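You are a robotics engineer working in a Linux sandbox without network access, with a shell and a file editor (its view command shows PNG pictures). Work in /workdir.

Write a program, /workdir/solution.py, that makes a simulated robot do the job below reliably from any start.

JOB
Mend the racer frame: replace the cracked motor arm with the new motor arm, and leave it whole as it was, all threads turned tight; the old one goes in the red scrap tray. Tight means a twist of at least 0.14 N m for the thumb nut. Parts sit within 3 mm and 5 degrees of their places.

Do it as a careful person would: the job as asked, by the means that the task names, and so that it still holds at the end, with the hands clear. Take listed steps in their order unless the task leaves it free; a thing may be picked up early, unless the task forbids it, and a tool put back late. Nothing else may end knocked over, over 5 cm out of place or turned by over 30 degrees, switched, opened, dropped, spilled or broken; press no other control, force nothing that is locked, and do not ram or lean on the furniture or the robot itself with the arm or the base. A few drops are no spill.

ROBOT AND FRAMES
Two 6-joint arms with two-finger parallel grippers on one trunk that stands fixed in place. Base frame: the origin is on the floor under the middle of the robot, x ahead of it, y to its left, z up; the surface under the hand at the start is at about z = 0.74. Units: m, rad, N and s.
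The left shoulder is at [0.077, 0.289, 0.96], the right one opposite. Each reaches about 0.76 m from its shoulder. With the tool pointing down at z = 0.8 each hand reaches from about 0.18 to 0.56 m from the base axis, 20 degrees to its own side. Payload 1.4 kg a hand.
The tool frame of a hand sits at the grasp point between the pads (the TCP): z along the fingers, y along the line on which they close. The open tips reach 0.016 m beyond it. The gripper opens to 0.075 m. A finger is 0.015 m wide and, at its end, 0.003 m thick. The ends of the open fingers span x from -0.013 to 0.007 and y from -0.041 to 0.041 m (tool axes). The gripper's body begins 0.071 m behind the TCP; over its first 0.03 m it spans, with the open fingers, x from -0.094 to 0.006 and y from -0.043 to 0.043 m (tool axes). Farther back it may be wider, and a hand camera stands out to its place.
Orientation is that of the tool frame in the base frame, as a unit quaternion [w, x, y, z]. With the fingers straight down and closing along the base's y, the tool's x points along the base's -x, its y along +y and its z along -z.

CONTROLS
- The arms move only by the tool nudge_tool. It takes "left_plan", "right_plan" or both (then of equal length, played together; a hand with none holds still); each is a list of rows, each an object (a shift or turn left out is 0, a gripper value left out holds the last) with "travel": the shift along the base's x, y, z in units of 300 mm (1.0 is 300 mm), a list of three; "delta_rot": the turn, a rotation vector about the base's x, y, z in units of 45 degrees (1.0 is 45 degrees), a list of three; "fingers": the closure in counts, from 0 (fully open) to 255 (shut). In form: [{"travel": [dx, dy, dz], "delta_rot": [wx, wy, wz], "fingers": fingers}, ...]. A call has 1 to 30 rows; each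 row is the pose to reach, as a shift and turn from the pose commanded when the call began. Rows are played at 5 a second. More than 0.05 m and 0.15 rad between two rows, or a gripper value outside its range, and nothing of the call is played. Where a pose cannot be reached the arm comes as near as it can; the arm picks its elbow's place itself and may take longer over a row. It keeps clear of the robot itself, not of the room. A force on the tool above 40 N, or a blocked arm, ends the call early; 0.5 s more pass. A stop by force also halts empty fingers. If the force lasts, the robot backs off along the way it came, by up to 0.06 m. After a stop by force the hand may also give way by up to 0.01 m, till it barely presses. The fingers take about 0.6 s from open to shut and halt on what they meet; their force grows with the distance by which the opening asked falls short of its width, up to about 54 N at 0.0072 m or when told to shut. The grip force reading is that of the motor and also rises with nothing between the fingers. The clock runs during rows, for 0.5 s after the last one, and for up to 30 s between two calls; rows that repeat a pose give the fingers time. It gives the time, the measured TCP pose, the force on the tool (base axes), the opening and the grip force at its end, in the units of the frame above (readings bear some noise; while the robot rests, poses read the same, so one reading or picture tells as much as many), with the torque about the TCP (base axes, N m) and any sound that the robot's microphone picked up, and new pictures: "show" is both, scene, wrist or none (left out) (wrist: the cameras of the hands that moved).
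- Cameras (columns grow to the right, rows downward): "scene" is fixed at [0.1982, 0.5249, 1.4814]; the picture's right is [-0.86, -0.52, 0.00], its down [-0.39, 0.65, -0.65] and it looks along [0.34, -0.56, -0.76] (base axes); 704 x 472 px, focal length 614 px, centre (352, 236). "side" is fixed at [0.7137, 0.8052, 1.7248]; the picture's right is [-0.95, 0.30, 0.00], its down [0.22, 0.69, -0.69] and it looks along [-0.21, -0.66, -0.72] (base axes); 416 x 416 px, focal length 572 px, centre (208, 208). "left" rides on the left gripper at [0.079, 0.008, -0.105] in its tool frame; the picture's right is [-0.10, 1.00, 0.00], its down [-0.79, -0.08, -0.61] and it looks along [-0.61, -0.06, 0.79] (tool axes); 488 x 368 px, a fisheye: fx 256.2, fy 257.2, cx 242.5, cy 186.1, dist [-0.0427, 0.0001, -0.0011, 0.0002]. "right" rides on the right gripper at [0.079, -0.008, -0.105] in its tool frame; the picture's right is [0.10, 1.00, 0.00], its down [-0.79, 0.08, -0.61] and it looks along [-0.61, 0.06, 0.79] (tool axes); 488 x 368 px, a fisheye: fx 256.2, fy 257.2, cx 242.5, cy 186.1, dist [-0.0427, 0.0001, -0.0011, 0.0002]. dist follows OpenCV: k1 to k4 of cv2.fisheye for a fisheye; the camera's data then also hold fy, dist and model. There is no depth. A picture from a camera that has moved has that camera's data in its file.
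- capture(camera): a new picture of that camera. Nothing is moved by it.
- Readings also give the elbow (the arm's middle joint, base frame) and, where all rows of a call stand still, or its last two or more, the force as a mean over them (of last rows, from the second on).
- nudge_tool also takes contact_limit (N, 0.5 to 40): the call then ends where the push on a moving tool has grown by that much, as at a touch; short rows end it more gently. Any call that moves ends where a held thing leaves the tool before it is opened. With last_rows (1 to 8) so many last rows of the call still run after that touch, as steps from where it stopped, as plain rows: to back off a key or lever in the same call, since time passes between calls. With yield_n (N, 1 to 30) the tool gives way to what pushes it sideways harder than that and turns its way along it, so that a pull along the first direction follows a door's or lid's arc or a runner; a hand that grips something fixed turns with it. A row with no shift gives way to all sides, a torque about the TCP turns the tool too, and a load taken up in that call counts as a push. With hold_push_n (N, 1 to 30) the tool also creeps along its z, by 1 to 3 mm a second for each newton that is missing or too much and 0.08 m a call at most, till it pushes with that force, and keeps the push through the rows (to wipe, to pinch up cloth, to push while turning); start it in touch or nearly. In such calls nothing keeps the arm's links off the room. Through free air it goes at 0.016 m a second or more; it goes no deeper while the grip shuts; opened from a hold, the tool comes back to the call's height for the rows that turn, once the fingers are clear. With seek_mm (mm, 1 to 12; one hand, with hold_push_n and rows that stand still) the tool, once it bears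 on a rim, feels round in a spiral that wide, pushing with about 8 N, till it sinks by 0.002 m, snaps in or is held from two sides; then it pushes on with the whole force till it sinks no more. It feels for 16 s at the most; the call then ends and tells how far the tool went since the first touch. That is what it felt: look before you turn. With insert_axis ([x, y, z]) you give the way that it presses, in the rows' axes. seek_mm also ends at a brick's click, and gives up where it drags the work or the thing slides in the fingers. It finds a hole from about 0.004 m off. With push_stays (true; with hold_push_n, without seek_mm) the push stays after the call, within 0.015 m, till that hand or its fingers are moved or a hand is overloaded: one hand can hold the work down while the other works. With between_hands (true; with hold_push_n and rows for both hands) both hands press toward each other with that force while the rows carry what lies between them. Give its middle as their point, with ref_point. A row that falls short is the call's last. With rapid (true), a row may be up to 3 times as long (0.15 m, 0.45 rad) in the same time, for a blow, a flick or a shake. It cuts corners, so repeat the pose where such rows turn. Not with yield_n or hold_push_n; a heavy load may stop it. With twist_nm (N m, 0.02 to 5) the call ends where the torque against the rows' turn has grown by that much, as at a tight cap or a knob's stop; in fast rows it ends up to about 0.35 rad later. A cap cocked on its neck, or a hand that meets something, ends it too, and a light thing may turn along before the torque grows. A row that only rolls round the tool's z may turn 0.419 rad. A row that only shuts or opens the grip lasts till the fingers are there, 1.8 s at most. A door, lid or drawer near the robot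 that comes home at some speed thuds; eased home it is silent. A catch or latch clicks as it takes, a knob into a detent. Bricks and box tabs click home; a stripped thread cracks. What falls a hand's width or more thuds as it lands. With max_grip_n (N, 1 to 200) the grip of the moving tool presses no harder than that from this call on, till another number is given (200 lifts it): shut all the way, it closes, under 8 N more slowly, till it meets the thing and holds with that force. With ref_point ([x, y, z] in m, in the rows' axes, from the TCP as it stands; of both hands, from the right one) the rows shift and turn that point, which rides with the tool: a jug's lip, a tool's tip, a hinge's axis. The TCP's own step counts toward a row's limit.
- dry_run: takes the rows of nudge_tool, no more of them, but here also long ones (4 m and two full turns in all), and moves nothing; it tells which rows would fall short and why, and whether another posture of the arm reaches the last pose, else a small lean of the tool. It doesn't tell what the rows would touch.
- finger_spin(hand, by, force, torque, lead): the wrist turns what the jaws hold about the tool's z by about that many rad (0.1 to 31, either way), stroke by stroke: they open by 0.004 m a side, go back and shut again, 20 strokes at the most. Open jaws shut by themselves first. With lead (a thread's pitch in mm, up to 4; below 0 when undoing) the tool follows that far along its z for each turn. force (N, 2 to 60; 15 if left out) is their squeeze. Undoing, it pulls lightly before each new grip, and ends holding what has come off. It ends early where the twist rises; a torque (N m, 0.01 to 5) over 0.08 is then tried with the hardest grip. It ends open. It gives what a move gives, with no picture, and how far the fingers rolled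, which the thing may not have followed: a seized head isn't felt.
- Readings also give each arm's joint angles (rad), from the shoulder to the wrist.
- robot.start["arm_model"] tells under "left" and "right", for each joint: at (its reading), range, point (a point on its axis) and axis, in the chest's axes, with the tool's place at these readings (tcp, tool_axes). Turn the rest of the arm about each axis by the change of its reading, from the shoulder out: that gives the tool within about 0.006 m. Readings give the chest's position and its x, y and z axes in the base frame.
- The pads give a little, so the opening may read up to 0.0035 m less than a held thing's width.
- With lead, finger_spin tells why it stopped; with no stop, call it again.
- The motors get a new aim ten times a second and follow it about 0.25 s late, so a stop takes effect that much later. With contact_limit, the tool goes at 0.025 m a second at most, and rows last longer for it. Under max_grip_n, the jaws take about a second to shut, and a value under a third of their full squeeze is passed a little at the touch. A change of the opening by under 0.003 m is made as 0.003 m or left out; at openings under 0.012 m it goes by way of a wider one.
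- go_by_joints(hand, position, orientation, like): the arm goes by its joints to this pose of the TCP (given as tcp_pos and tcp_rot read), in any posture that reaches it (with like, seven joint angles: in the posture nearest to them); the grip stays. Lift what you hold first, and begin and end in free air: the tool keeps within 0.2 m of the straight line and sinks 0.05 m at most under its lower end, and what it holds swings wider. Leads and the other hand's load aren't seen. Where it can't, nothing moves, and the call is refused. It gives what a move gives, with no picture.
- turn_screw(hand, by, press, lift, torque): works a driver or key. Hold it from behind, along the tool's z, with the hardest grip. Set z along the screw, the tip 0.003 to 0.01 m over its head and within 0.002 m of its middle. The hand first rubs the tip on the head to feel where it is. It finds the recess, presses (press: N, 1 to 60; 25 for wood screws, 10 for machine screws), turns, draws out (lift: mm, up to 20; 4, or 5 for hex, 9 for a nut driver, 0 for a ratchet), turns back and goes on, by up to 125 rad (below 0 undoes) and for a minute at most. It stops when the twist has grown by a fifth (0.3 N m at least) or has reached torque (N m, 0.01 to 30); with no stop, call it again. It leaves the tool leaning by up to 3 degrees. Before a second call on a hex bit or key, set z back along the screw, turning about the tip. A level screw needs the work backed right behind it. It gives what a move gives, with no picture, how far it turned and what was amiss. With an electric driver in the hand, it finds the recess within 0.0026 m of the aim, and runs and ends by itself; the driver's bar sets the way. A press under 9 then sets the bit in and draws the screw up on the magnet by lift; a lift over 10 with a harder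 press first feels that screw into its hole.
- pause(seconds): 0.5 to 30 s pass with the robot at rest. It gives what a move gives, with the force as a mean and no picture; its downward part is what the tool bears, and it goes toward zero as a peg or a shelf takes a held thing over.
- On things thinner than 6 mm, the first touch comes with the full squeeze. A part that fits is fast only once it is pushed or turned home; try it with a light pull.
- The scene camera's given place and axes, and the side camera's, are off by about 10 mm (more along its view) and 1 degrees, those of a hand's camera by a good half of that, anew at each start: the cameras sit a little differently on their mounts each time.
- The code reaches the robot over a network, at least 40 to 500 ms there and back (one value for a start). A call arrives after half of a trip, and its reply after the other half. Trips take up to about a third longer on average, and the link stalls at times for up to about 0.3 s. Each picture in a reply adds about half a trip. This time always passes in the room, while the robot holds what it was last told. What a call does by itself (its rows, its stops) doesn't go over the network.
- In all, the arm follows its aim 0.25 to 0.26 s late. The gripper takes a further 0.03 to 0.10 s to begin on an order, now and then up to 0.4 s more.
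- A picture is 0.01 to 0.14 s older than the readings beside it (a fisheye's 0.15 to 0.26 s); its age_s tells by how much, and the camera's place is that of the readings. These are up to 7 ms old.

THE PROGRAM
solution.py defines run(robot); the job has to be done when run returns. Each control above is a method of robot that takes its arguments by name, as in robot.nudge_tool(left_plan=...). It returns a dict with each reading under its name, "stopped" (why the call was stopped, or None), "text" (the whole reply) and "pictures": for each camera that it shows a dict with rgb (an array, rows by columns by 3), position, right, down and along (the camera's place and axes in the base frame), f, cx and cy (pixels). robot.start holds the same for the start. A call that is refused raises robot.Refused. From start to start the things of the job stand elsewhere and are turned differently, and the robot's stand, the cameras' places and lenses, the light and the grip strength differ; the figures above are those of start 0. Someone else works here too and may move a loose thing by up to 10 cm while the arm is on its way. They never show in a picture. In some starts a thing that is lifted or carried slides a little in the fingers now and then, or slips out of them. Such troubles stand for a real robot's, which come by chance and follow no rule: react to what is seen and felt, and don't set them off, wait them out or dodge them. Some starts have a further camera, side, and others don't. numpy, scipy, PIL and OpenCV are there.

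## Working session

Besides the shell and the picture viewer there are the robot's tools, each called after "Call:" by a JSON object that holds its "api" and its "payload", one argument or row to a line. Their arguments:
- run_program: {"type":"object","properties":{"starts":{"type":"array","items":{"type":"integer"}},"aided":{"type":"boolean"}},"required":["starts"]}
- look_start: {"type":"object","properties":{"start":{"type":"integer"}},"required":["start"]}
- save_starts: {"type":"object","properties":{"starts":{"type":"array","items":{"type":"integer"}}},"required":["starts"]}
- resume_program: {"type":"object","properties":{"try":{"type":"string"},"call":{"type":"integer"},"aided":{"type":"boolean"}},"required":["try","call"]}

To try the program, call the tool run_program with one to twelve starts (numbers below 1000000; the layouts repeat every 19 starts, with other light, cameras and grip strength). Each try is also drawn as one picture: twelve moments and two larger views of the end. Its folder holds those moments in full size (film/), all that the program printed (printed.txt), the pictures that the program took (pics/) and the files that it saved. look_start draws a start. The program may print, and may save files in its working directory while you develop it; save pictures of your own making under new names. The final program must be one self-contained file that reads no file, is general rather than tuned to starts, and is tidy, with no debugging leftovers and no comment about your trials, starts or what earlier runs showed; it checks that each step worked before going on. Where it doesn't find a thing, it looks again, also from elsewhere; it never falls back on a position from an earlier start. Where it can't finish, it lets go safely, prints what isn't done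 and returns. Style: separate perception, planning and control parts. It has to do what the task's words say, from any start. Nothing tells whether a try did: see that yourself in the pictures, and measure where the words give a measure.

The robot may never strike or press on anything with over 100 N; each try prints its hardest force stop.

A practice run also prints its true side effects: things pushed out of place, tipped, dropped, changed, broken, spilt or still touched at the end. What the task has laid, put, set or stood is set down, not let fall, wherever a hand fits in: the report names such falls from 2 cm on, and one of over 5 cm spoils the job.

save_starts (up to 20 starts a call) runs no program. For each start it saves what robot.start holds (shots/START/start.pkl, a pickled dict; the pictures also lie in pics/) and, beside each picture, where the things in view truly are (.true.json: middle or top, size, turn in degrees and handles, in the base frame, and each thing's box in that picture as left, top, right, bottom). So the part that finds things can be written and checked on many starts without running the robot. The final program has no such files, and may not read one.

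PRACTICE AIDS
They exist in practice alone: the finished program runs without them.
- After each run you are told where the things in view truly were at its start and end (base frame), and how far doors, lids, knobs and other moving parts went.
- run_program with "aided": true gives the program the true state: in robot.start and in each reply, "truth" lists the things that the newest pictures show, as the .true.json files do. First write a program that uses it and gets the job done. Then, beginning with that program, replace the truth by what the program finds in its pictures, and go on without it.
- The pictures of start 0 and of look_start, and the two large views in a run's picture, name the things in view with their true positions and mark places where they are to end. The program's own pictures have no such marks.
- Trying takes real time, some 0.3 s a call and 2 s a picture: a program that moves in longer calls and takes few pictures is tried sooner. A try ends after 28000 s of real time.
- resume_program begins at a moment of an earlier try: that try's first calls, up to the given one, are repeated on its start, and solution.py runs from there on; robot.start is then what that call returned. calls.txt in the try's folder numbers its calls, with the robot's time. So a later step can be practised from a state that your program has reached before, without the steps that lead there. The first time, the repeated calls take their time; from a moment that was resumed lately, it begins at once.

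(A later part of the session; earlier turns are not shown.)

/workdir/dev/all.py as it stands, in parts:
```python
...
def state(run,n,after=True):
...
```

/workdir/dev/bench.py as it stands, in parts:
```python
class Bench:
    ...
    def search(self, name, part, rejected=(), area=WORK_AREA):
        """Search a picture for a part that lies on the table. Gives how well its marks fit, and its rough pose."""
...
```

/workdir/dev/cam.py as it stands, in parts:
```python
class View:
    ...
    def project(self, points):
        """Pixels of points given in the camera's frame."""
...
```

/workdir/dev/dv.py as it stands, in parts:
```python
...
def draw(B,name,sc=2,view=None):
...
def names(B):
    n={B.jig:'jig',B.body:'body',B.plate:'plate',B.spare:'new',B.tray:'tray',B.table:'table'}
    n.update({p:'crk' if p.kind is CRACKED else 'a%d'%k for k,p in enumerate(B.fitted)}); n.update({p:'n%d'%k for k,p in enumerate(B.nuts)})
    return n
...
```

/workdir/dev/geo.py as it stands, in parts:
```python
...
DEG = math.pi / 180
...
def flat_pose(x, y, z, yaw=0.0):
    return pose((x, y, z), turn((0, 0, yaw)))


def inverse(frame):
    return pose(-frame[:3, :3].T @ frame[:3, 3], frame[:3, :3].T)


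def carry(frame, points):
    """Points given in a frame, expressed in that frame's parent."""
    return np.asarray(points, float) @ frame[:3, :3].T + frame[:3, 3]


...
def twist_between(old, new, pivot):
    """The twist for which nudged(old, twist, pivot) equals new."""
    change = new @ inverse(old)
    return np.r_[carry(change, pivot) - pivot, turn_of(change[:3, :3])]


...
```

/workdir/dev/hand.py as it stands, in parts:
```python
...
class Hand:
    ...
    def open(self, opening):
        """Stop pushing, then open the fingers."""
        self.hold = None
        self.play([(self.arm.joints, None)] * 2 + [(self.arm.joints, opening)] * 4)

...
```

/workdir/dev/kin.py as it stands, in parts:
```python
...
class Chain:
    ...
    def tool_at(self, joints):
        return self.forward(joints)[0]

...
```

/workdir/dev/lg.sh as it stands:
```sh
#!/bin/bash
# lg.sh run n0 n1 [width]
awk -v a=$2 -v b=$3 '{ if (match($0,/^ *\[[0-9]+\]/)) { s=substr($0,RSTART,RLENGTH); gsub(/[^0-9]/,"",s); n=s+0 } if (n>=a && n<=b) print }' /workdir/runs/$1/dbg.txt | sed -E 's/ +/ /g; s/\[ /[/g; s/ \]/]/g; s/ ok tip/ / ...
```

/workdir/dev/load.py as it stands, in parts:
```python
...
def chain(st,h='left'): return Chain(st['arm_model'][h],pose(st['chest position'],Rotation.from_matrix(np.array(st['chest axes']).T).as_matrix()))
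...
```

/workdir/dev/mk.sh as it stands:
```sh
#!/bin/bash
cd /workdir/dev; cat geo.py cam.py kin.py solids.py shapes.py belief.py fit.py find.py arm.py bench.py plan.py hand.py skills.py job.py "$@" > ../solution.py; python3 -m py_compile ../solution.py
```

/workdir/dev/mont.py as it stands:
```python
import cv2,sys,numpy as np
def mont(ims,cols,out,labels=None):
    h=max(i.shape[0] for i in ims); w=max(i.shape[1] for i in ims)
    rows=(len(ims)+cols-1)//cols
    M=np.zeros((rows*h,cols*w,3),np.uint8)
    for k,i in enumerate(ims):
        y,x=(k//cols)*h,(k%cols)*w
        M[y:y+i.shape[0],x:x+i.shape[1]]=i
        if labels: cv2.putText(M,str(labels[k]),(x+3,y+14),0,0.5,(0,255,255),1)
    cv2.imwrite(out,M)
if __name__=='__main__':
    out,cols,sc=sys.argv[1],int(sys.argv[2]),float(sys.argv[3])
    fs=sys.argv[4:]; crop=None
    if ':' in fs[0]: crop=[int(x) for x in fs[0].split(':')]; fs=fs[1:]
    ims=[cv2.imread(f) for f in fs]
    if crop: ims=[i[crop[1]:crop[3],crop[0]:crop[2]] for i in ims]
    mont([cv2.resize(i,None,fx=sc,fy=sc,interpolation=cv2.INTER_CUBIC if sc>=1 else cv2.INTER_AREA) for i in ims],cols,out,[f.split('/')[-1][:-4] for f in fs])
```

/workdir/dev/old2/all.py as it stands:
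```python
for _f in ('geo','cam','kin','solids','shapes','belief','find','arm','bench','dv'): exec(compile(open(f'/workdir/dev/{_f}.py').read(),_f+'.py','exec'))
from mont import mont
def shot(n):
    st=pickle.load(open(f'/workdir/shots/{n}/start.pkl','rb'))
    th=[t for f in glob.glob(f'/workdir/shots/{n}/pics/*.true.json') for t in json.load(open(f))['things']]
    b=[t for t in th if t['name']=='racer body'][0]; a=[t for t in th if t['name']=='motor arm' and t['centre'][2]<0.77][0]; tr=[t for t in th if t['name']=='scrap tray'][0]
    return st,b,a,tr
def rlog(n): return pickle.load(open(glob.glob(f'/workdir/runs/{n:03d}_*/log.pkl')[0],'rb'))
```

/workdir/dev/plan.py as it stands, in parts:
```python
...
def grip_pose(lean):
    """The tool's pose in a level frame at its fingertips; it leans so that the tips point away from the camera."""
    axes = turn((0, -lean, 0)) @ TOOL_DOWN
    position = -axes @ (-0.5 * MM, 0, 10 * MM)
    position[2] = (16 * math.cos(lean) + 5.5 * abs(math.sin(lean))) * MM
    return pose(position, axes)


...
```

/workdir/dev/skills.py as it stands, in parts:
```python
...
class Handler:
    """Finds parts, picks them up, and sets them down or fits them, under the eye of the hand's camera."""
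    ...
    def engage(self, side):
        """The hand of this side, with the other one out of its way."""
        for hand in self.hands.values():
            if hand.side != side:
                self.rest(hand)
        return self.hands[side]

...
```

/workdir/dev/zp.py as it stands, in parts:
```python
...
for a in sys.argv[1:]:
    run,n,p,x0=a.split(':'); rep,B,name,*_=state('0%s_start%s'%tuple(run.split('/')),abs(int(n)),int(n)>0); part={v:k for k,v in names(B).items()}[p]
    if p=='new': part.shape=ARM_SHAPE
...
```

Call:
{"api": "run_program", "payload": {
  "starts": [48],
  "aided": true
}}

```text
start 48: the program ran to its end; ended at 38 s after 197 calls; force stops 0; side effects: none; picture: runs/017_start48/film.png
truly, at the start (base frame, m): motor arm middle [0.529, 0.001, 0.78], turned -45.0 degrees; motor arm middle [0.529, 0.099, 0.78], turned 45.0 degrees; motor arm middle [0.431, 0.099, 0.78], turned 135.0 degrees; motor arm middle [0.246, 0.276, 0.757], turned 63.0 degrees; clamp plate middle [0.48, 0.05, 0.779], turned -90.0 degrees; thumb nut middle [0.428, 0.05, 0.781], turned -90.0 degrees; thumb nut middle [0.532, 0.05, 0.781], turned -90.0 degrees; cracked motor arm middle [0.431, 0.001, 0.78], turned -135.0 degrees; red scrap tray top [0.47, -0.2, 0.744], turned -90.0 degrees; receiver box middle [0.265, 0.07, 0.755], turned -96.0 degrees; scrap tray middle [0.47, -0.2, 0.754], turned -90.0 degrees; racer body middle [0.48, 0.05, 0.763], turned -90.0 degrees
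truly, at the end (base frame, m): motor arm middle [0.529, 0.001, 0.78], turned -45.0 degrees; motor arm middle [0.529, 0.099, 0.78], turned 45.0 degrees; motor arm middle [0.431, 0.099, 0.78], turned 135.0 degrees; motor arm middle [0.246, 0.276, 0.757], turned 63.0 degrees; clamp plate middle [0.48, 0.05, 0.779], turned -90.0 degrees; thumb nut middle [0.428, 0.05, 0.781], turned -90.0 degrees; thumb nut middle [0.532, 0.05, 0.781], turned -90.0 degrees; cracked motor arm middle [0.431, 0.001, 0.78], turned -135.0 degrees; red scrap tray top [0.47, -0.2, 0.744], turned -90.0 degrees; scrap tray middle [0.47, -0.2, 0.754], turned -90.0 degrees
, 0.781], 'size': [0.022, 0.022, 0.016], 'yaw': -90.0, 'tilt': 0, 'foot_top_z': [0.773, 0.789]}, {'name': 'thumb nut', 'centre': [0.532, 0.05, 0.781], 'size': [0.022, 0.022, 0.016], 'yaw': -90.0, 'tilt': 0, 'foot_top_z': [0.773, 0.789]}, {'name': 'cracked motor arm', 'centre': [0.431, 0.001, 0.78], 'size': [0.115, 0.03, 0.035], 'yaw': -135.0, 'tilt': 0, 'foot_top_z': [0.763, 0.798]}, {'name': 'red scrap tray', 'top': [0.47, -0.2, 0.744], 'size': [0.176, 0.116], 'yaw': -90.0}, {'name': 'scrap tray', 'centre': [0.47, -0.2, 0.754], 'size': [0.19, 0.13, 0.028], 'yaw': -90.0, 'tilt': 0, 'foot_top_z': [0.74, 0.768]}], 'pictures': {}})
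(10, 30, 0.2, {'stopped': None, 'text': "left hand would fall short: row 16, 17, 18, 19, 20, 21, 22, 23, 24, 25, 26, 27, 28, 29 (row 16: the arm would meet the robot's body; short by 0.005 m and 0.0 rad; no clear posture reaches the last pose from here)", 'left hand would fall short': "row 16, 17, 18, 19, 20, 21, 22, 23, 24, 25, 26, 27, 28, 29 (row 16: the arm would meet the robot's body; short by 0.005 m and 0.0 rad; no clear posture reaches the last pose from here)", 'truth': [{'name': 'motor arm', 'centre': [0.529, 0.001, 0.78], 'size': [0.115, 0.03, 0.035], 'yaw': -45.0, 'tilt': 0, 'foot_top_z': [0.763, 0.798]}, {'name': 'motor arm', 'centre': [0.529, 0.099, 0.78], 'size': [0.115, 0.03, 0.035], 'yaw': 45.0, 'tilt': 0, 'foot_top_z': [0.763, 0.798]}, {'name': 'motor arm', 'centre': [0.431, 0.099, 0.78], 'size': [0.115, 0.03, 0.035], 'yaw': 135.0, 'tilt': 0, 'foot_top_z': [0.763, 0.798]}, {'name': 'motor arm', 'centre': [0.246, 0.276, 0.757], 'size': [0.115, 0.03, 0.035], 'yaw': 63.0, 'tilt': 0, 'foot_top_z': [0.74, 0.775]}, {'name': 'clamp plate', 'centre': [0.48, 0.05, 0.779], 'size': [0.044, 0.13, 0.02], 'yaw': -90.0, 'tilt': 0, 'foot_top_z': [0.769, 0.789]}, {'name': 'thumb nut', 'centre': [0.428, 0.05, 0.781], 'size': [0.022, 0.022, 0.016], 'yaw': -90.0, 'tilt': 0, 'foot_top_z': [0.773, 0.789]}, {'name': 'thumb nut', 'centre': [0.532, 0.05, 0.781], 'size': [0.022, 0.022, 0.016], 'yaw': -90.0, 'tilt': 0, 'foot_top_z': [0.773, 0.789]}, {'name': 'cracked motor arm', 'centre': [0.431, 0.001, 0.78], 'size': [0.115, 0.03, 0.035], 'yaw': -135.0, 'tilt': 0, 'foot_top_z': [0.763, 0.798]}, {'name': 'red scrap tray', 'top': [0.47, -0.2, 0.744], 'size': [0.176, 0.116], 'yaw': -90.0}, {'name': 'scrap tray', 'centre': [0.47, -0.2, 0.754], 'size': [0.19, 0.13, 0.028], 'yaw': -90.0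, 'tilt': 0, 'foot_top_z': [0.74, 0.768]}], 'pictures': {}})
```

```bash
cd /workdir/dev; cat > t51.py <<'E'
import pickle,re,collections
out=pickle.load(open('/workdir/runs/017_start48/dry.pkl','rb'))
T=collections.defaultdict(dict); whys=collections.Counter()
for lean,h,y,r in out:
    t=r['text']; m=re.search(r'row ([\d, ]+) \(row (\d+): ([^;]*);',t)
    if not m: T[lean,h][y]='  ok  ' if 'short' not in t else '?'; whys[t[:80]]+=1; continue
    rows=[int(a) for a in m.group(1).split(',')]; why=m.group(3); whys[why]+=1
    # first of the last run
    k=rows[-1]
    while k-1 in rows: k-=1
    T[lean,h][y]='%3d%s%s '%(round(420-10*(k-1)),'B' if 'body' in why else 'L','*' if k!=rows[0] else ' ')
print(whys)
for k,v in T.items(): print('%3d %4d '%k,' '.join(v.values()))
print(out[3][3]['text']); print(out[20][3]['text'])
E
python3 t51.py
```

```text
Counter({"the arm would meet the robot's body": 170, 'joint 6 at its end (1 is at the shoulder)': 24, "the arm can't take that pose from this posture": 2})
  0  -90  220B   220B   220B   220B   220B   220B   220B  
  0  -60  210L*  210B   210B   210B   210B   210B   210B  
  0  -30  190L*  190B   190B   190B   190B   190B   190B  
  0    0  160B   160B   160B   190B   200B   200B   160B  
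  0   30  190B   190B   190B   190B   190B   190B   180B  
  0   60  220L   210B   210B   210B   210B   210B   190B  
  0   90  420L   420L   300L   220B   220B   220B   220B  
 10  -90  220B   220B   220B   220B   220B   220B   250L  
 10  -60  220B   220B   220B   220B   220B   220B   220B  
 10  -30  260B   260B   260B   260B   260B   260B   200B  
 10    0  280B   280B   280B   280B   280B   280B   280B  
 10   30  270B   270B   270B   270B   270B   270B   270B  
 10   60  260L   230B   230B   230B   230B   230B   230B  
 10   90  420L   420L   360L   220B   220B   220B   220B  
 20  -90  220B   220B   220B   220B   220B   220B   320L  
 20  -60  230B   230B   230B   230B   230B   230B   230B  
 20  -30  280B   280B   280B   280B   280B   280B   210B  
 20    0  300B   300B   300B   300B   300B   300B   300B  
 20   30  290B   290B   290B   290B   290B   290B   290B  
 20   60  300L   240B   240B   240B   240B   240B   240B  
 20   90  420L   420L   420L   280L   220B   220B   220B  
 30  -90  220B   220B   220B   220B   220B   240L   410L  
 30  -60  230B   230B   230B   230B   230B   230B   230B  
 30  -30  290B   290B   290B   290B   290B   290B   220B  
 30    0  310B   310B   310B   310B   310B   310B   310B  
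 30   30  300B   300B   300B   300B   300B   300B   300B  
 30   60  350L   280L   250B   250B   250B   250B   250B  
 30   90  420L   420L   420L   370L   220L   220B   220B  
left hand would fall short: row 21, 22, 23, 24, 25, 26, 27, 28, 29 (row 21: the arm would meet the robot's body; short by 0.007 m and 0.0 rad; no clear posture reaches the last pose from here)
left hand would fall short: row 24, 25, 26, 27, 28, 29 (row 24: the arm would meet the robot's body; short by 0.011 m and 0.0 rad; no clear posture reaches the last pose from here)
```

```bash
cd /workdir/dev; grep -n "SETBACK\|==== STEP" ../runs/016_start48/dbg.txt; ./lg.sh 016_start48 140 175 210
```

```text
1:[0] ==== STEP 0 finding the racer and its cracked arm
10:[0] ==== STEP 1 taking a thumb nut off
83:[49] ==== STEP 2 taking a thumb nut off
172:[105] ==== STEP 3 taking the clamp plate off
209:[127] ==== STEP 4 putting the cracked arm in the scrap tray
239:[145] ==== STEP 5 fitting the new arm
255:[156] SETBACK the left arm was stopped: stopped in row 1 (left hand): the force on the tool passed its limit at 40 N (the readings are from after the stop); the commanded pose is now the measured one
256:[156] ==== STEP 5 fitting the new arm
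445:[243] SETBACK the motor arm was not where it was expected
446:[243] ==== STEP 5 fitting the new arm
492:[264] SETBACK the fingers did not get around the motor arm
[140]  [438.8 -0.9 42.3 45.8] w15.1 F[0. -1.4 -1.] crk 93/100 crk 92/98 racer 551/587 () held [-3.9 -2.4 39.5 -133.3 2.3] | crack true [428 -2 59] y-133 t1 err [6.5 -3.2 0.8]
[140] -- set_down
[141]  [484.1 -231.3 77.2 -89.9] w15.1 F[1.4 1. -1.3] crk 92/104 crk 68/86 !racer 0/0 () tray 168/189 held [3.7 -339.8 76.3 90.9 0.6] | crack true [477 -212 93] y91 t1 err [7.2 -12.6 1.4]
[142]  [472.3 -219. 13.4 -90.1] w15.1 F[-0.8 -0.6 0.1] !crk 55/103 crk 66/91 !racer 0/0 () tray 118/118 held [-9.6 -328.7 21.6 90. 4.] | crack true [465 -202 31] y91 t2 err [7.3 -10.1 3.3]
[143]  [471.1 -218. 6.2 -89.8] w15.1 F[-0.5 0. 8.1] crk 66/91 crk 65/91 !racer 0/0 () tray 105/105 held [-10.6 -328.2 11.5 90.2 1.4] | crack true [464 -202 24] y91 t3 err [6.9 -10.4 4.]
[143] -- let_go
[145]  [464.2 -218.7 20.9 -89.6] w34.0 F[0.3 0.6 -0.9] !racer 0/0 () crk 127/155 | crack true [467 -201 21] y91 t0 err [5.6 -11.6 0.5]
[145] ==== STEP 5 fitting the new arm
 hold ('left', 0, 10)
[145] -- rest
[146] -- close_in
[147]  [254. 260.7 73.1 60.] w34.0 F[0.1 1.5 0.] racer 267/323 () new 155/168 | motor true [246 276 17] y63 t0 err [7.6 4.6 0.5]
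[148]  [251.1 276.4 13.7 62.2] w34.0 F[-0.5 -0.1 0.8] !racer 0/0 () new 193/240 | motor true [246 276 17] y63 t0 err [7.3 4.5 0.5]
[149]  [248.1 276.6 1.8 62.1] w34.2 F[-2.2 0.5 16.4] !racer 0/0 () new 163/216 | motor true [246 276 17] y63 t0 err [7.2 4.3 0.5]
[150]  [248.2 276.9 1.8 62.1] w34.2 F[-0.8 1.2 22.3] !racer 0/0 () new 162/217 | motor true [246 276 17] y63 t0 err [7.2 4.6 0.5]
[151]  [247.9 276.9 1.8 62.] w34.2 F[-2.2 1.1 25.5] !racer 0/0 () new 166/218 | motor true [246 276 17] y63 t0 err [7. 4.5 0.5]
[152]  [247.7 276.9 1.6 61.9] w34.2 F[-2.3 1.4 28.4] !racer 0/0 () new 166/217 | motor true [246 276 17] y63 t0 err [6.7 4.5 0.5]
[153]  [247.6 277.3 1.6 61.9] w34.2 F[-0.5 2.4 29.1] !racer 0/0 () new 162/217 | motor true [246 276 17] y63 t0 err [6.6 4.8 0.5]
[154]  [247.1 277.4 1.5 61.9] w34.2 F[-1.1 1.1 31.5] !racer 0/0 () new 167/218 | motor true [246 276 17] y63 t0 err [6.1 4.9 0.5]
[155]  [246.8 277.5 1.5 61.9] w34.2 F[0.3 1.2 26.9] !racer 0/0 () new 161/217 | motor true [246 276 17] y63 t0 err [5.9 5. 0.5]
 [156] STOPPED stopped in row 1 (left hand): the force on the tool passed its limit at 40 N (the readings are from after the stop); the commanded pose is now the measured one
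 [156] > stops so far: 1, the hardest at 40 N
 [156] > stopped in row 1 (left hand): the force on the tool passed its limit at 40 N (the readings are from after the stop); the commanded pose is now the measured one
[156] SETBACK the left arm was stopped: stopped in row 1 (left hand): the force on the tool passed its limit at 40 N (the readings are from after the stop); the commanded pose is now the measured one
[156] ==== STEP 5 fitting the new arm
 hold ('left', 0, 10)
[156] -- rest
[156] -- close_in
 [157] > stops so far: 1, the hardest at 40 N
[157] -- regain
 [158] > stops so far: 1, the hardest at 40 N
 [159] > stops so far: 1, the hardest at 40 N
 [160] > stops so far: 1, the hardest at 40 N
[160]  [247.5 278.3 77.1 61.7] w34.5 F[1.6 1.7 -0.3] racer 220/237 () new 161/188 | motor true [241 279 17] y58 t0 err [8.1 3.2 0.5]
 [161] > stops so far: 1, the hardest at 40 N
[161]  [245.2 278.4 15.7 57.] w34.5 F[-0.4 -0.2 0.7] !racer 20/23 () new 195/242 | motor true [241 279 17] y58 t0 err [8. 3.2 0.5]
 [162] > stops so far: 1, the hardest at 40 N
[162]  [245.9 278.3 2. 56.9] w34.7 F[-1.9 -0.6 14.4] !racer 0/0 () new 155/221 | motor true [241 279 17] y58 t0 err [7.9 3.5 0.5]
 [163] > stops so far: 1, the hardest at 40 N
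[163] -- take_hold
[163]  [244.9 278.7 1.8 56.7] w14.9 F[-2.5 1.2 13.7] new 92/99 new 90/97 !racer 0/0 () held [-280.9 174.3 -0.1 57.7 0.7] | motor true [240 280 17] y58 t0 err [7.8 2.9 0.6]
 [164] > stops so far: 1, the hardest at 40 N
[164]  [245.7 278.6 18.7 56.9] w14.9 F[-0.6 1. -1.] new 72/99 new 80/95 !racer 33/34 () held [-279.9 174.3 16.5 57.8 0.5] | motor true [240 280 34] y58 t0 err [8.6 3. 0.4]
[164] -- offer
 [165] > stops so far: 1, the hardest at 40 N
 [166] > stops so far: 1, the hardest at 40 N
[166]  [442.7 1.8 84. -135.5] w14.9 F[-1.8 1.4 -1.2] new 41/49 new 42/50 racer 650/679 () held [1.2 0.4 83. -134.6 0.8] | motor true [432 1 98] y-135 t1 err [6.8 -3.1 1.5]
 [167] > stops so far: 1, the hardest at 40 N
[167]  [439.9 2.6 39.1 -135.9] w14.9 F[2.1 -1.8 0.5] new 28/44 new 25/40 racer 621/661 () held [-1.4 0.5 37.8 -135.2 0.7] | motor true [429 1 54] y-135 t1 err [7.1 -2.3 0.7]
 [168] > stops so far: 1, the hardest at 40 N
[168]  [441.2 0. 34.2 -136.1] w14.9 F[0.7 0.1 -0.5] new 28/39 new 26/35 racer 593/636 () held [-0.1 -2.2 32.5 -135.3 0.3] | motor true [430 0 49] y-135 t0 err [7.4 -3.6 0.8]
 [169] > stops so far: 1, the hardest at 40 N
[169]  [441.2 0.2 34.1 -136.] w14.9 F[0.5 -1. -0.1] !new 25/57 !new 24/55 racer 589/636 () held [-0.2 -2. 32.5 -135.2 0.2] | motor true [430 0 49] y-135 t0 err [7.4 -3.5 0.7]
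 [170] > stops so far: 1, the hardest at 40 N
[170]  [441.7 0.8 34. -136.] w14.9 F[0. -0.9 -0.2] !new 25/56 new 25/41 racer 611/669 () held [-1. -4.1 39.4 -136. 5.7] | motor true [430 0 49] y-135 t0 err [5. -5.8 0.9]
 [171] > stops so far: 1, the hardest at 40 N
[171]  [444.6 5.6 36.2 -134.8] w14.9 F[-4.5 1.4 -0.7] new 24/27 new 22/26 racer 612/670 () held [0.6 1.6 36.1 -134.7 0.9] | motor true [434 6 52] y-134 t5 err [4.7 -6.3 0.6]
 [172] > stops so far: 1, the hardest at 40 N
[172]  [444.4 4.2 34.8 -134.6] w14.9 F[-3. 2.4 0.5] new 23/27 new 32/37 racer 599/661 () held [0.1 -0. 33.5 -134.6 0.1] | motor true [434 4 50] y-134 t5 err [4.5 -5.7 1.]
 [173] > stops so far: 1, the hardest at 40 N
[173]  [444.6 4.2 34.7 -134.7] w14.9 F[-1.2 0.5 3.] new 30/36 new 30/36 racer 597/659 () held [0.8 0. 34.3 -135. 0.4] | motor true [434 4 50] y-134 t5 err [4.9 -5.5 1.3]
 [174] > stops so far: 1, the hardest at 40 N
[174]  [444.7 4.4 34.7 -134.9] w14.9 F[0.5 -0.8 5.2] new 33/36 new 34/37 racer 600/659 () held [1.1 0.1 34.4 -135.3 0.5] | motor true [434 5 50] y-134 t5 err [5.1 -6.2 1.4]
 [175] > stops so far: 1, the hardest at 40 N
[175]  [445. 4.4 34.8 -134.7] w14.9 F[0.4 0.2 2.7] new 30/36 new 30/36 racer 588/654 () held [1.1 0.2 34.2 -135. 0.3] | motor true [434 5 50] y-134 t5 err [5.4 -6.2 1.4]
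```

```bash
cd /workdir/dev; cat > e3.py <<'E'
def run(robot):
    H=Handler(robot); out=[]
    for side,ys in (('left',(0.05,0.27)),('right',(-0.07,-0.25))):
      H.engage(side); hand=H.hands[side]
      def row(goal):
        aim=hand.arm.chain.tool_at(hand.aim_joints); t=twist_between(aim,goal,aim[:3,3])
        return {"travel":(t[:3]/0.3).tolist(),"delta_rot":(t[3:]/(45*DEG)).tolist()}
      for lean in (-10,0,5,10,20,30):
        for heading in (0,-30,30):
            for y in ys:
              for x in (0.22,0.25,0.27):
                zs=0.80-0.003*np.arange(30)
                rows=[row(flat_pose(x,y,z,heading*DEG)@grip_pose(lean*DEG)) for z in zs]
                try: r=robot.dry_run(**{side+'_plan':rows})['text']
                except robot.Refused as e: r='REF '+str(e)
                out.append((side,lean,heading,y,x,r))
    pickle.dump(out,open('dry.pkl','wb'))
E
./mk.sh dv.py e3.py
```

```text
(no output)
```

Call:
{"api": "run_program", "payload": {
  "starts": [46],
  "aided": true
}}

```text
start 46: the program ran to its end; ended at 26 s after 218 calls; force stops 0; side effects: none; picture: runs/018_start46/film.png
truly, at the start (base frame, m): motor arm middle [0.579, 0.001, 0.78], turned -45.0 degrees; motor arm middle [0.579, 0.099, 0.78], turned 45.0 degrees; motor arm middle [0.481, 0.099, 0.78], turned 135.0 degrees; motor arm middle [0.437, 0.292, 0.757], turned -145.0 degrees; clamp plate middle [0.53, 0.05, 0.779], turned -90.0 degrees; thumb nut middle [0.478, 0.05, 0.781], turned -90.0 degrees; thumb nut middle [0.582, 0.05, 0.781], turned -90.0 degrees; cracked motor arm middle [0.481, 0.001, 0.78], turned -135.0 degrees; red scrap tray top [0.52, -0.2, 0.744], turned -90.0 degrees; receiver box middle [0.315, 0.07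, 0.755], turned -96.0 degrees; scrap tray middle [0.52, -0.2, 0.754], turned -90.0 degrees; racer body middle [0.53, 0.05, 0.763], turned -90.0 degrees
truly, at the end (base frame, m): motor arm middle [0.579, 0.001, 0.78], turned -45.0 degrees; motor arm middle [0.579, 0.099, 0.78], turned 45.0 degrees; motor arm middle [0.481, 0.099, 0.78], turned 135.0 degrees; motor arm middle [0.437, 0.292, 0.757], turned -145.0 degrees; clamp plate middle [0.53, 0.05, 0.779], turned -90.0 degrees; thumb nut middle [0.478, 0.05, 0.781], turned -90.0 degrees; thumb nut middle [0.582, 0.05, 0.781], turned -90.0 degrees; cracked motor arm middle [0.481, 0.001, 0.78], turned -135.0 degrees; red scrap tray top [0.52, -0.2, 0.744], turned -90.0 degrees; receiver box middle [0.315, 0.07, 0.755], turned -96.0 degrees; scrap tray middle [0.52, -0.2, 0.754], turned -90.0 degrees
```

```bash
cd /workdir/dev; cat > t52.py <<'E'
import pickle,re,collections
out=pickle.load(open('/workdir/runs/018_start46/dry.pkl','rb'))
T=collections.defaultdict(list)
for side,lean,h,y,x,t in out:
    m=re.search(r'row ([\d, ]+) \(row (\d+): ([^;]*);',t)
    if not m: T[side,lean,h].append('  ok '); continue
    rows=[int(a) for a in m.group(1).split(',')]; why=m.group(3); k=rows[-1]
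    while k-1 in rows: k-=1
    T[side,lean,h].append('%3d%s%s'%(60-3*(k-1),'B' if 'body' in why else 'L','*' if k!=rows[0] else ' '))
for k,v in T.items(): print('%5s %3d %4d '%k,' '.join(v))
E
python3 t52.py
```

```text
 left -10    0  -21B    ok    ok  -21B    ok    ok 
 left -10  -30  -21B    ok    ok  -21B    ok    ok 
 left -10   30  -21B    ok    ok  -21B    ok    ok 
 left   0    0   -6B   -6B    ok   -6B*  -6B    ok 
 left   0  -30   -6B  -21B    ok   -6B  -21B    ok 
 left   0   30   -6B  -12B    ok   -6B  -12B    ok 
 left   5    0    0B    0B   -9B   60B    0B   -9B 
 left   5  -30    0B    0B    ok    0B    0B    ok 
 left   5   30    0B    0B  -24B    0B    0B  -18B 
 left  10    0    9B    9B    9B   60B    9B    9B 
 left  10  -30    9B    9B   -6B   60B    9B   -6B 
 left  10   30    9B    9B    0B    9B    9B    0B 
 left  20    0   30B   30B   30B   60B   30B   30B 
 left  20  -30   48B   30B   30B   60B   30B   30B 
 left  20   30   42B   30B   30B   42B   30B   30B 
 left  30    0   51B   51B   51B   60B   60B   51B 
 left  30  -30   60B   51B   51B   60B   51B   51B 
 left  30   30   60B   51B   51B   60B   51B   51B 
right -10    0  -21B    ok    ok  -21B    ok    ok 
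right -10  -30  -21B    ok    ok  -21B    ok    ok 
right -10   30  -21B    ok    ok  -21B    ok    ok 
right   0    0   -6B   -6B    ok   60B   -6B    ok 
right   0  -30   -6B  -12B    ok   -6B  -12B    ok 
right   0   30   -6B  -21B    ok   -6B  -21B    ok 
right   5    0    0B    0B   -9B   60B    0B   -9B 
right   5  -30    0B    0B  -18B   60B    0B  -18B 
right   5   30    0B    0B    ok    0B    0B    ok 
right  10    0    9B    9B    9B   60B    9B    9B 
right  10  -30    9B    9B    0B   60B    9B    0B 
right  10   30    9B    9B   -6B    9B    9B   -6B 
right  20    0   60B   30B   30B   60B   60B   30B 
right  20  -30   42B   30B   30B   60B   60B   30B 
right  20   30   60B   30B   30B   60B   30B   30B 
right  30    0   60B   60B   54B   60B   60B   60B 
right  30  -30   60B   54B   54B   60B   60B   60B 
right  30   30   60B   60B   54B   60B   51B   51B 
```

```bash
cd /workdir/dev; cat > t53.py <<'E'
import glob,re,numpy as np,collections
np.set_printoptions(precision=2,suppress=True,linewidth=200)
for f in sorted(glob.glob('/workdir/runs/%s*/dbg.txt'%__import__('sys').argv[1])):
    step=None; lean=None; S=collections.defaultdict(list); Fz=[]
    for l in open(f):
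        m=re.search(r'==== STEP (\d+)',l)
        if m: step=int(m.group(1))
        m=re.search(r'sweep \[ *([-\d.]+) +([-\d.]+) +([-\d.]+)',l)
        if m: lean=tuple(float(g) for g in m.groups())
        m=re.search(r'tip \[ *([-\d.]+) +([-\d.]+) +([-\d.]+).*F\[ *([-\d.]+) +([-\d.]+) +([-\d.]+)',l)
        if m and float(m.group(3))>60: Fz.append(float(m.group(6)))
        k={1:'n0',2:'n1',7:'n0',8:'n1'}.get(step)
        if k and ' h ' in l:
            m=re.search(k+r' (\d+)/(\d+)',l)
            if m: S[step,lean].append((int(m.group(1)),int(m.group(2))))
    print(f.split('/')[-2],'free Fz',np.percentile(Fz,[0,50,100]))
    for k,v in S.items():
        v=np.array(v); print('    ',k,len(v),'exp',int(np.median(v[:,1])),'share',np.percentile(v[:,0]/v[:,1],[0,10,50,90]))
E
python3 t53.py 016; cat t22.py
```

```text
016_start38 free Fz [-1.5 -0.3  0.5]
     (1, (10.0, -90.0, 80.0)) 30 exp 72 share [0.67 0.7  0.79 0.86]
     (2, (35.0, -75.0, 25.0)) 42 exp 70 share [0.49 0.62 0.74 0.87]
     (7, (10.0, -90.0, 80.0)) 30 exp 92 share [0.62 0.7  0.77 0.81]
     (8, (35.0, -75.0, 25.0)) 29 exp 89 share [0.79 0.81 0.86 0.9 ]
016_start39 free Fz [-1.1 -0.5  1.2]
     (1, (10.0, -90.0, 90.0)) 23 exp 70 share [0.78 0.8  0.84 0.93]
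     (2, (10.0, -90.0, 90.0)) 22 exp 91 share [0.74 0.8  0.85 0.97]
     (7, (10.0, -90.0, 90.0)) 30 exp 77 share [0.81 0.83 0.88 0.94]
     (8, (10.0, -90.0, 90.0)) 32 exp 74 share [0.67 0.87 0.92 0.96]
016_start40 free Fz [-1.4  -0.25  0.7 ]
     (1, (10.0, -90.0, 90.0)) 19 exp 62 share [0.73 0.8  0.86 0.9 ]
     (2, (35.0, -85.0, 55.0)) 21 exp 83 share [0.77 0.8  0.84 0.92]
     (7, (10.0, -90.0, 90.0)) 17 exp 79 share [0.73 0.77 0.83 0.87]
     (8, (35.0, -85.0, 55.0)) 38 exp 80 share [0.55 0.6  0.72 0.87]
016_start43 free Fz [-2.1  0.   1.3]
     (1, (10.0, -90.0, 90.0)) 24 exp 77 share [0.75 0.77 0.82 0.86]
     (2, (35.0, -85.0, 55.0)) 23 exp 81 share [0.7  0.74 0.83 0.91]
     (7, (10.0, -90.0, 90.0)) 29 exp 86 share [0.75 0.77 0.84 0.87]
     (8, (35.0, -85.0, 55.0)) 40 exp 81 share [0.48 0.54 0.68 0.81]
016_start45 free Fz [-1.3 -0.4  1. ]
     (1, (10.0, -90.0, 80.0)) 21 exp 73 share [0.74 0.75 0.81 0.9 ]
     (2, (35.0, -70.0, 20.0)) 80 exp 81 share [0.7  0.79 0.85 0.92]
     (7, (10.0, -90.0, 80.0)) 38 exp 83 share [0.68 0.73 0.8  0.87]
     (8, (35.0, -65.0, 15.0)) 53 exp 89 share [0.61 0.79 0.91 0.94]
016_start46 free Fz [-1.   0.3  1.2]
     (1, (10.0, -90.0, 85.0)) 30 exp 77 share [0.67 0.75 0.81 0.89]
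     (2, (35.0, -70.0, 20.0)) 32 exp 85 share [0.75 0.83 0.89 0.94]
016_start47 free Fz [-1.2 -0.4  2. ]
     (1, (10.0, -90.0, 90.0)) 18 exp 77 share [0.75 0.81 0.84 0.91]
     (2, (10.0, -90.0, 90.0)) 33 exp 85 share [0.81 0.84 0.89 0.96]
     (7, (10.0, -90.0, 90.0)) 20 exp 91 share [0.72 0.76 0.85 0.91]
     (8, (10.0, -90.0, 90.0)) 26 exp 91 share [0.71 0.73 0.79 0.84]
016_start48 free Fz [-1.4  -0.35  1.2 ]
     (1, (10.0, -90.0, 75.0)) 23 exp 73 share [0.71 0.74 0.82 0.88]
     (2, (35.0, -90.0, 40.0)) 22 exp 83 share [0.81 0.83 0.89 0.93]
016_start50 free Fz [-1.5 -0.2  0.9]
     (1, (10.0, -90.0, 85.0)) 20 exp 78 share [0.71 0.76 0.86 0.94]
     (2, (15.0, -90.0, 60.0)) 20 exp 89 share [0.74 0.83 0.88 0.93]
     (7, (10.0, -90.0, 85.0)) 21 exp 75 share [0.73 0.76 0.84 0.87]
     (8, (15.0, -90.0, 60.0)) 20 exp 84 share [0.75 0.81 0.86 0.9 ]
016_start51 free Fz [-1.4 -0.1  0.4]
     (1, (10.0, -90.0, 90.0)) 25 exp 78 share [0.77 0.8  0.85 0.93]
     (2, (35.0, -75.0, 35.0)) 51 exp 74 share [0.68 0.73 0.8  0.91]
016_start54 free Fz [-1.1 -0.5  0.6]
     (1, (10.0, -90.0, 80.0)) 24 exp 71 share [0.66 0.68 0.77 0.84]
     (2, (20.0, -90.0, 35.0)) 33 exp 83 share [0.75 0.79 0.85 0.9 ]
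016_start56 free Fz [-1.6 -0.1  1.7]
     (1, (10.0, -90.0, 80.0)) 19 exp 78 share [0.78 0.79 0.83 0.94]
     (2, (35.0, -90.0, 40.0)) 28 exp 85 share [0.71 0.78 0.86 0.91]
     (7, (10.0, -90.0, 80.0)) 22 exp 89 share [0.83 0.9  0.94 0.97]
     (8, (25.0, -90.0, 30.0)) 24 exp 73 share [0.71 0.73 0.8  0.89]
exec(open('/workdir/dev/all.py').read())
for n in range(19):
    st,b,a,tr=shot(n); t0=time.time(); rep=Repair(Fake(st)); rep.survey(); B=rep.bench; P=rep.handler.planner; t1=time.time()
    s='%d jig %s new %s/%s tray %s'%(n,fp(B.jig.world)[[0,1,3]].round(),fp(B.spare.world)[3].round() if B.spare.placed else None,a['yaw'],(fp(B.tray.world)[:2]-np.array(tr['centre'][:2])*1000).round() if B.tray.placed else None)
    for seat in NUT_SEATS:
        w=P.sweep(B.arms['left'],B.body.world@seat); s+=' sw %s'%(np.array([w.lean,w.low,w.high])/DEG).round().astype(int)
    sh=lambda r: r and (r.arm.side[0],round(r.heading/DEG),round(r.lean/DEG))
    room=B.room(B.fixed_cameras,None)
    for nut in B.nuts:
        nut.placed=False; f=P.parking(Hold(B.arms['left'],nut,0,P.sweep(B.arms['left'],B.body.world@NUT_SEATS[B.nuts.index(nut)]).lean),B.room(B.fixed_cameras,None)); nut.put(f,spread(0,0)); s+=' n%s'%fp(f)[:2].round().astype(int)
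    h=P.hold(B.plate,B.arms.values(),B.plate.world); s+=' plate %s'%(sh(h),)
    f=P.parking(h,B.room(B.fixed_cameras,B.plate)); B.plate.put(f,spread(0,0)); s+=' %s'%fp(f)[[0,1,3]].round().astype(int)
    places = [flat_pose(0, 0, TRAY_FLOOR, yaw * DEG) @ flat_pose(-70 * MM, 0, 0) for yaw in (0, 180, 15, -15, 195, 165)]
    if B.tray.placed: s+=' crk %s'%(sh(P.hold(rep.cracked,[B.arms['right']],rep.cracked.world,[B.tray.world@p for p in places])),)
    rep.cracked.placed=False
    s+=' new %s'%(sh(P.hold(B.spare,B.arms.values(),B.spare.world,[B.body.world@rep.seat])),)
    print(s,'%.1f %.1f'%(t1-t0,time.time()-t1),flush=True)
    if n<6: cv2.imwrite(f'/workdir/v/room{n}.png',np.clip(room[2]*3000,0,255).astype(np.uint8)[::-1,::-1])
cv2.imwrite('/workdir/v/s.png',np.vstack([np.hstack([cv2.imread(f'/workdir/v/room{i*3+j}.png') for j in range(3)]) for i in range(2)]))
```

```bash
cd /workdir/dev; for s in 43 38 40; do grep -h "BAD" ../runs/016_start$s/dbg.txt | sed -E 's/ +/ /g' | cut -c1-200 | head -8; echo; done; cat zv.py
```

```text
[320] BAD tip [580.6 151.3 47.6 55.3] w32.8 F[-4.8 3.2 0.8] racer 542/698 (n0 36/65 n1 44/81 plate 102/139 new 2/2) h 5.16 | thumb true [582 150 46] y-5 t0 err [-4.2 -2.2 0.2]
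[328] BAD tip [578.6 150.9 46.8 54.8] w33.0 F[1.3 0.5 0.5] racer 548/679 (n0 44/65 n1 48/81 plate 95/134 new 5/5) h 4.92 | thumb true [582 150 46] y-144 t0 err [-4.7 -2. -0.1]
[329] BAD tip [578.5 150.8 46.6 54.8] w33.0 F[-1. 0.6 -0.2] racer 543/683 (n0 43/65 n1 44/81 plate 98/134 new 5/6) h 4.94 | thumb true [582 150 46] y-144 t0 err [-4.7 -2. -0.1]
[341] BAD tip [579.5 150.9 46.1 55.4] w33.0 F[-3.1 2.1 -0.7] racer 531/686 (n0 40/66 n1 41/80 plate 99/137 new 3/4) h 3.74 | thumb true [582 150 45] y155 t0 err [-4.4 -2.6 -0.3]
[344] BAD tip [579.8 150.3 45.6 55.2] w32.8 F[-3. 1.5 0. ] racer 549/698 (n0 41/66 n1 45/81 plate 101/139 new 4/6) h 3.35 | thumb true [582 150 44] y17 t0 err [-4.4 -2.7 0.3]
[349] BAD tip [579.5 150.4 45.2 55. ] w33.0 F[-2.3 1.6 -0.4] racer 530/679 (n0 40/66 n1 39/82 plate 95/129 new 4/6) h 2.59 | thumb true [582 150 43] y96 t0 err [-4.1 -2.7 0.6]
[350] BAD tip [579.7 150.3 45.2 55. ] w33.0 F[-2.6 1.7 -0.1] racer 530/680 (n0 41/66 n1 40/82 plate 96/130 new 5/6) h 2.59 | thumb true [582 150 43] y96 t0 err [-4. -2.6 0.6]
[365] BAD tip [579.7 149.9 44.3 55. ] w33.0 F[-1.7 -0.5 -0.1] racer 543/676 (n0 42/66 n1 49/82 plate 97/130 new 3/5) h 1.52 | thumb true [582 150 43] y177 t0 err [-4.3 -2.2 -0.5]

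[71] BAD tip [583.2 40.8 43.2 -75.1] w33.3 F[-2.3 -0.3 0.1] racer 538/657 (crk 80/89 n1 38/67 plate 136/152) h 1.66 | thumb true [582 51 42] y128 t0 err [-0.1 -7.2 0.7]
[72] BAD tip [583.3 40.8 43.1 -75.1] w33.3 F[-2.1 0.6 -0.5] racer 527/658 (crk 80/89 n1 33/67 plate 134/150) h 1.72 | thumb true [582 51 42] y128 t0 err [-0.2 -7.2 0.7]
[319] BAD tip [382.5 51.6 5.1 -6.5] w39.4 F[-0.8 0.7 0.6] racer 69/113 () !n1 45/90 | thumb true [388 53 8] y-55 t0 err [-3.4 -1.4 0. ]
[323] BAD tip [386.7 52.3 5. -6. ] w39.4 F[ 0.5 -0.1 0.4] racer 83/128 (new 0/11) !n1 44/90 | thumb true [388 53 8] y-55 t0 err [-2.9 -1.3 0. ]
[326] BAD tip [383. 52.9 4.7 -6.4] w39.4 F[ 0.5 -1. -1.3] racer 77/114 (new 0/2) !n1 44/88 | thumb true [388 53 8] y-55 t0 err [-5.6 -2.1 0. ]
[327] BAD tip [382.8 52.7 4.8 -6.4] w39.4 F[ 0.5 -0.4 -1.3] racer 81/114 (new 0/1) !n1 47/89 | thumb true [388 53 8] y-55 t0 err [-5.6 -2.2 0. ]
[330] BAD tip [216.3 36. 86.4 -59.6] w39.4 F[ 1.1 -0.4 0.3] racer 570/717 (n0 50/51 plate 145/153 new 100/117) !n1 9/95 | thumb true [388 53 8] y-55 t0 err [-213. -49. 0.]
[335] BAD tip [383.7 50.1 76.8 0. ] w39.4 F[ 0.7 -0.2 -0.8] racer 558/782 (n0 65/79 plate 143/168 new 95/116) !n1 43/92 | thumb true [388 53 8] y-55 t0 err [-4.4 -1.1 0. ]

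[278] BAD tip [587. 153.7 45. 55.1] w33.3 F[-0.4 0.7 0.2] racer 575/701 (n0 51/70 n1 47/79 plate 102/135 new 1/2) h 5.54 | thumb true [582 150 46] y137 t0 err [1.3 1.9 0.5]
[279] BAD tip [586.7 153.7 44.9 55. ] w33.3 F[-2.1 2.3 0.6] racer 576/702 (n0 55/72 n1 47/79 plate 103/134 new 1/2) h 5.55 | thumb true [582 150 46] y137 t0 err [1.2 1.8 0.5]
[305] BAD tip [584.5 152.8 44.6 55.3] w32.8 F[-2.5 2.3 -0.5] racer 598/724 (n0 70/82 n1 44/80 plate 103/135 new 3/5) h 4.05 | thumb true [582 149 45] y-63 t0 err [0.4 1.6 0.1]
[320] BAD tip [583.9 151.9 42. 54.7] w33.0 F[-2.9 1.9 0.6] racer 593/714 (n0 74/86 n1 45/80 plate 99/131 new 5/7) h 1.29 | thumb true [582 150 42] y39 t0 err [0.6 0.4 0.3]

exec(open('/workdir/dev/all.py').read())
# zv.py run n:part ... zoom on a part
ims=[]
for a in sys.argv[2:]:
    n,p=a.split(':'); rep,B,name,*_=state(sys.argv[1],abs(int(n)),int(n)>0); part={v:k for k,v in names(B).items()}[p]
    sc=7; im=draw(B,name,sc); c=B.views[name].project(carry(inverse(B.cameras[name].world)@part.world,(0,0,0.008)))
    x,y=(c*sc).astype(int); h=45*sc; im=cv2.copyMakeBorder(im,h,h,h,h,0)[y:y+2*h,x:x+2*h].copy(); cv2.putText(im,a,(5,20),0,0.7,(255,255,255),2); ims.append(im)
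c=2 if len(ims) in (2,4) else 3
while len(ims)%c and len(ims)>1: ims.append(ims[0]*0)
cv2.imwrite('/workdir/v/s.png',np.vstack([np.hstack(ims[i:i+c]) for i in range(0,len(ims),c)]))
```

```bash
cd /workdir/dev; cat > zw.py <<'E'
exec(open('/workdir/dev/all.py').read())
# zw.py run/start:n:part ... zoom on a part, plain and with overlay
ims=[]
for a in sys.argv[1:]:
    run,n,p=a.split(':'); rep,B,name,*_=state('0%s_start%s'%tuple(run.split('/')),abs(int(n)),int(n)>0); part={v:k for k,v in names(B).items()}[p]
    sc=6; im=draw(B,name,sc); c=B.views[name].project(carry(inverse(B.cameras[name].world)@part.world,(0,0,0.008)))
    raw=cv2.resize((255*(B.views[name].rgb[:,:,::-1]/255)**0.8).astype(np.uint8),None,fx=sc,fy=sc,interpolation=cv2.INTER_CUBIC)
    x,y=(c*sc).astype(int); h=36*sc
    ims.append(np.vstack([cv2.copyMakeBorder(i,h,h,h,h,0)[y:y+2*h,x:x+2*h].copy() for i in (raw,im)])); cv2.putText(ims[-1],a,(5,20),0,0.6,(255,255,255),1)
cv2.imwrite('/workdir/v/s.png',np.hstack(ims))
E
python3 zw.py 16/43:349:n1 16/38:72:n1 16/38:323:n1 16/40:305:n1
```

```text
(no output)
```

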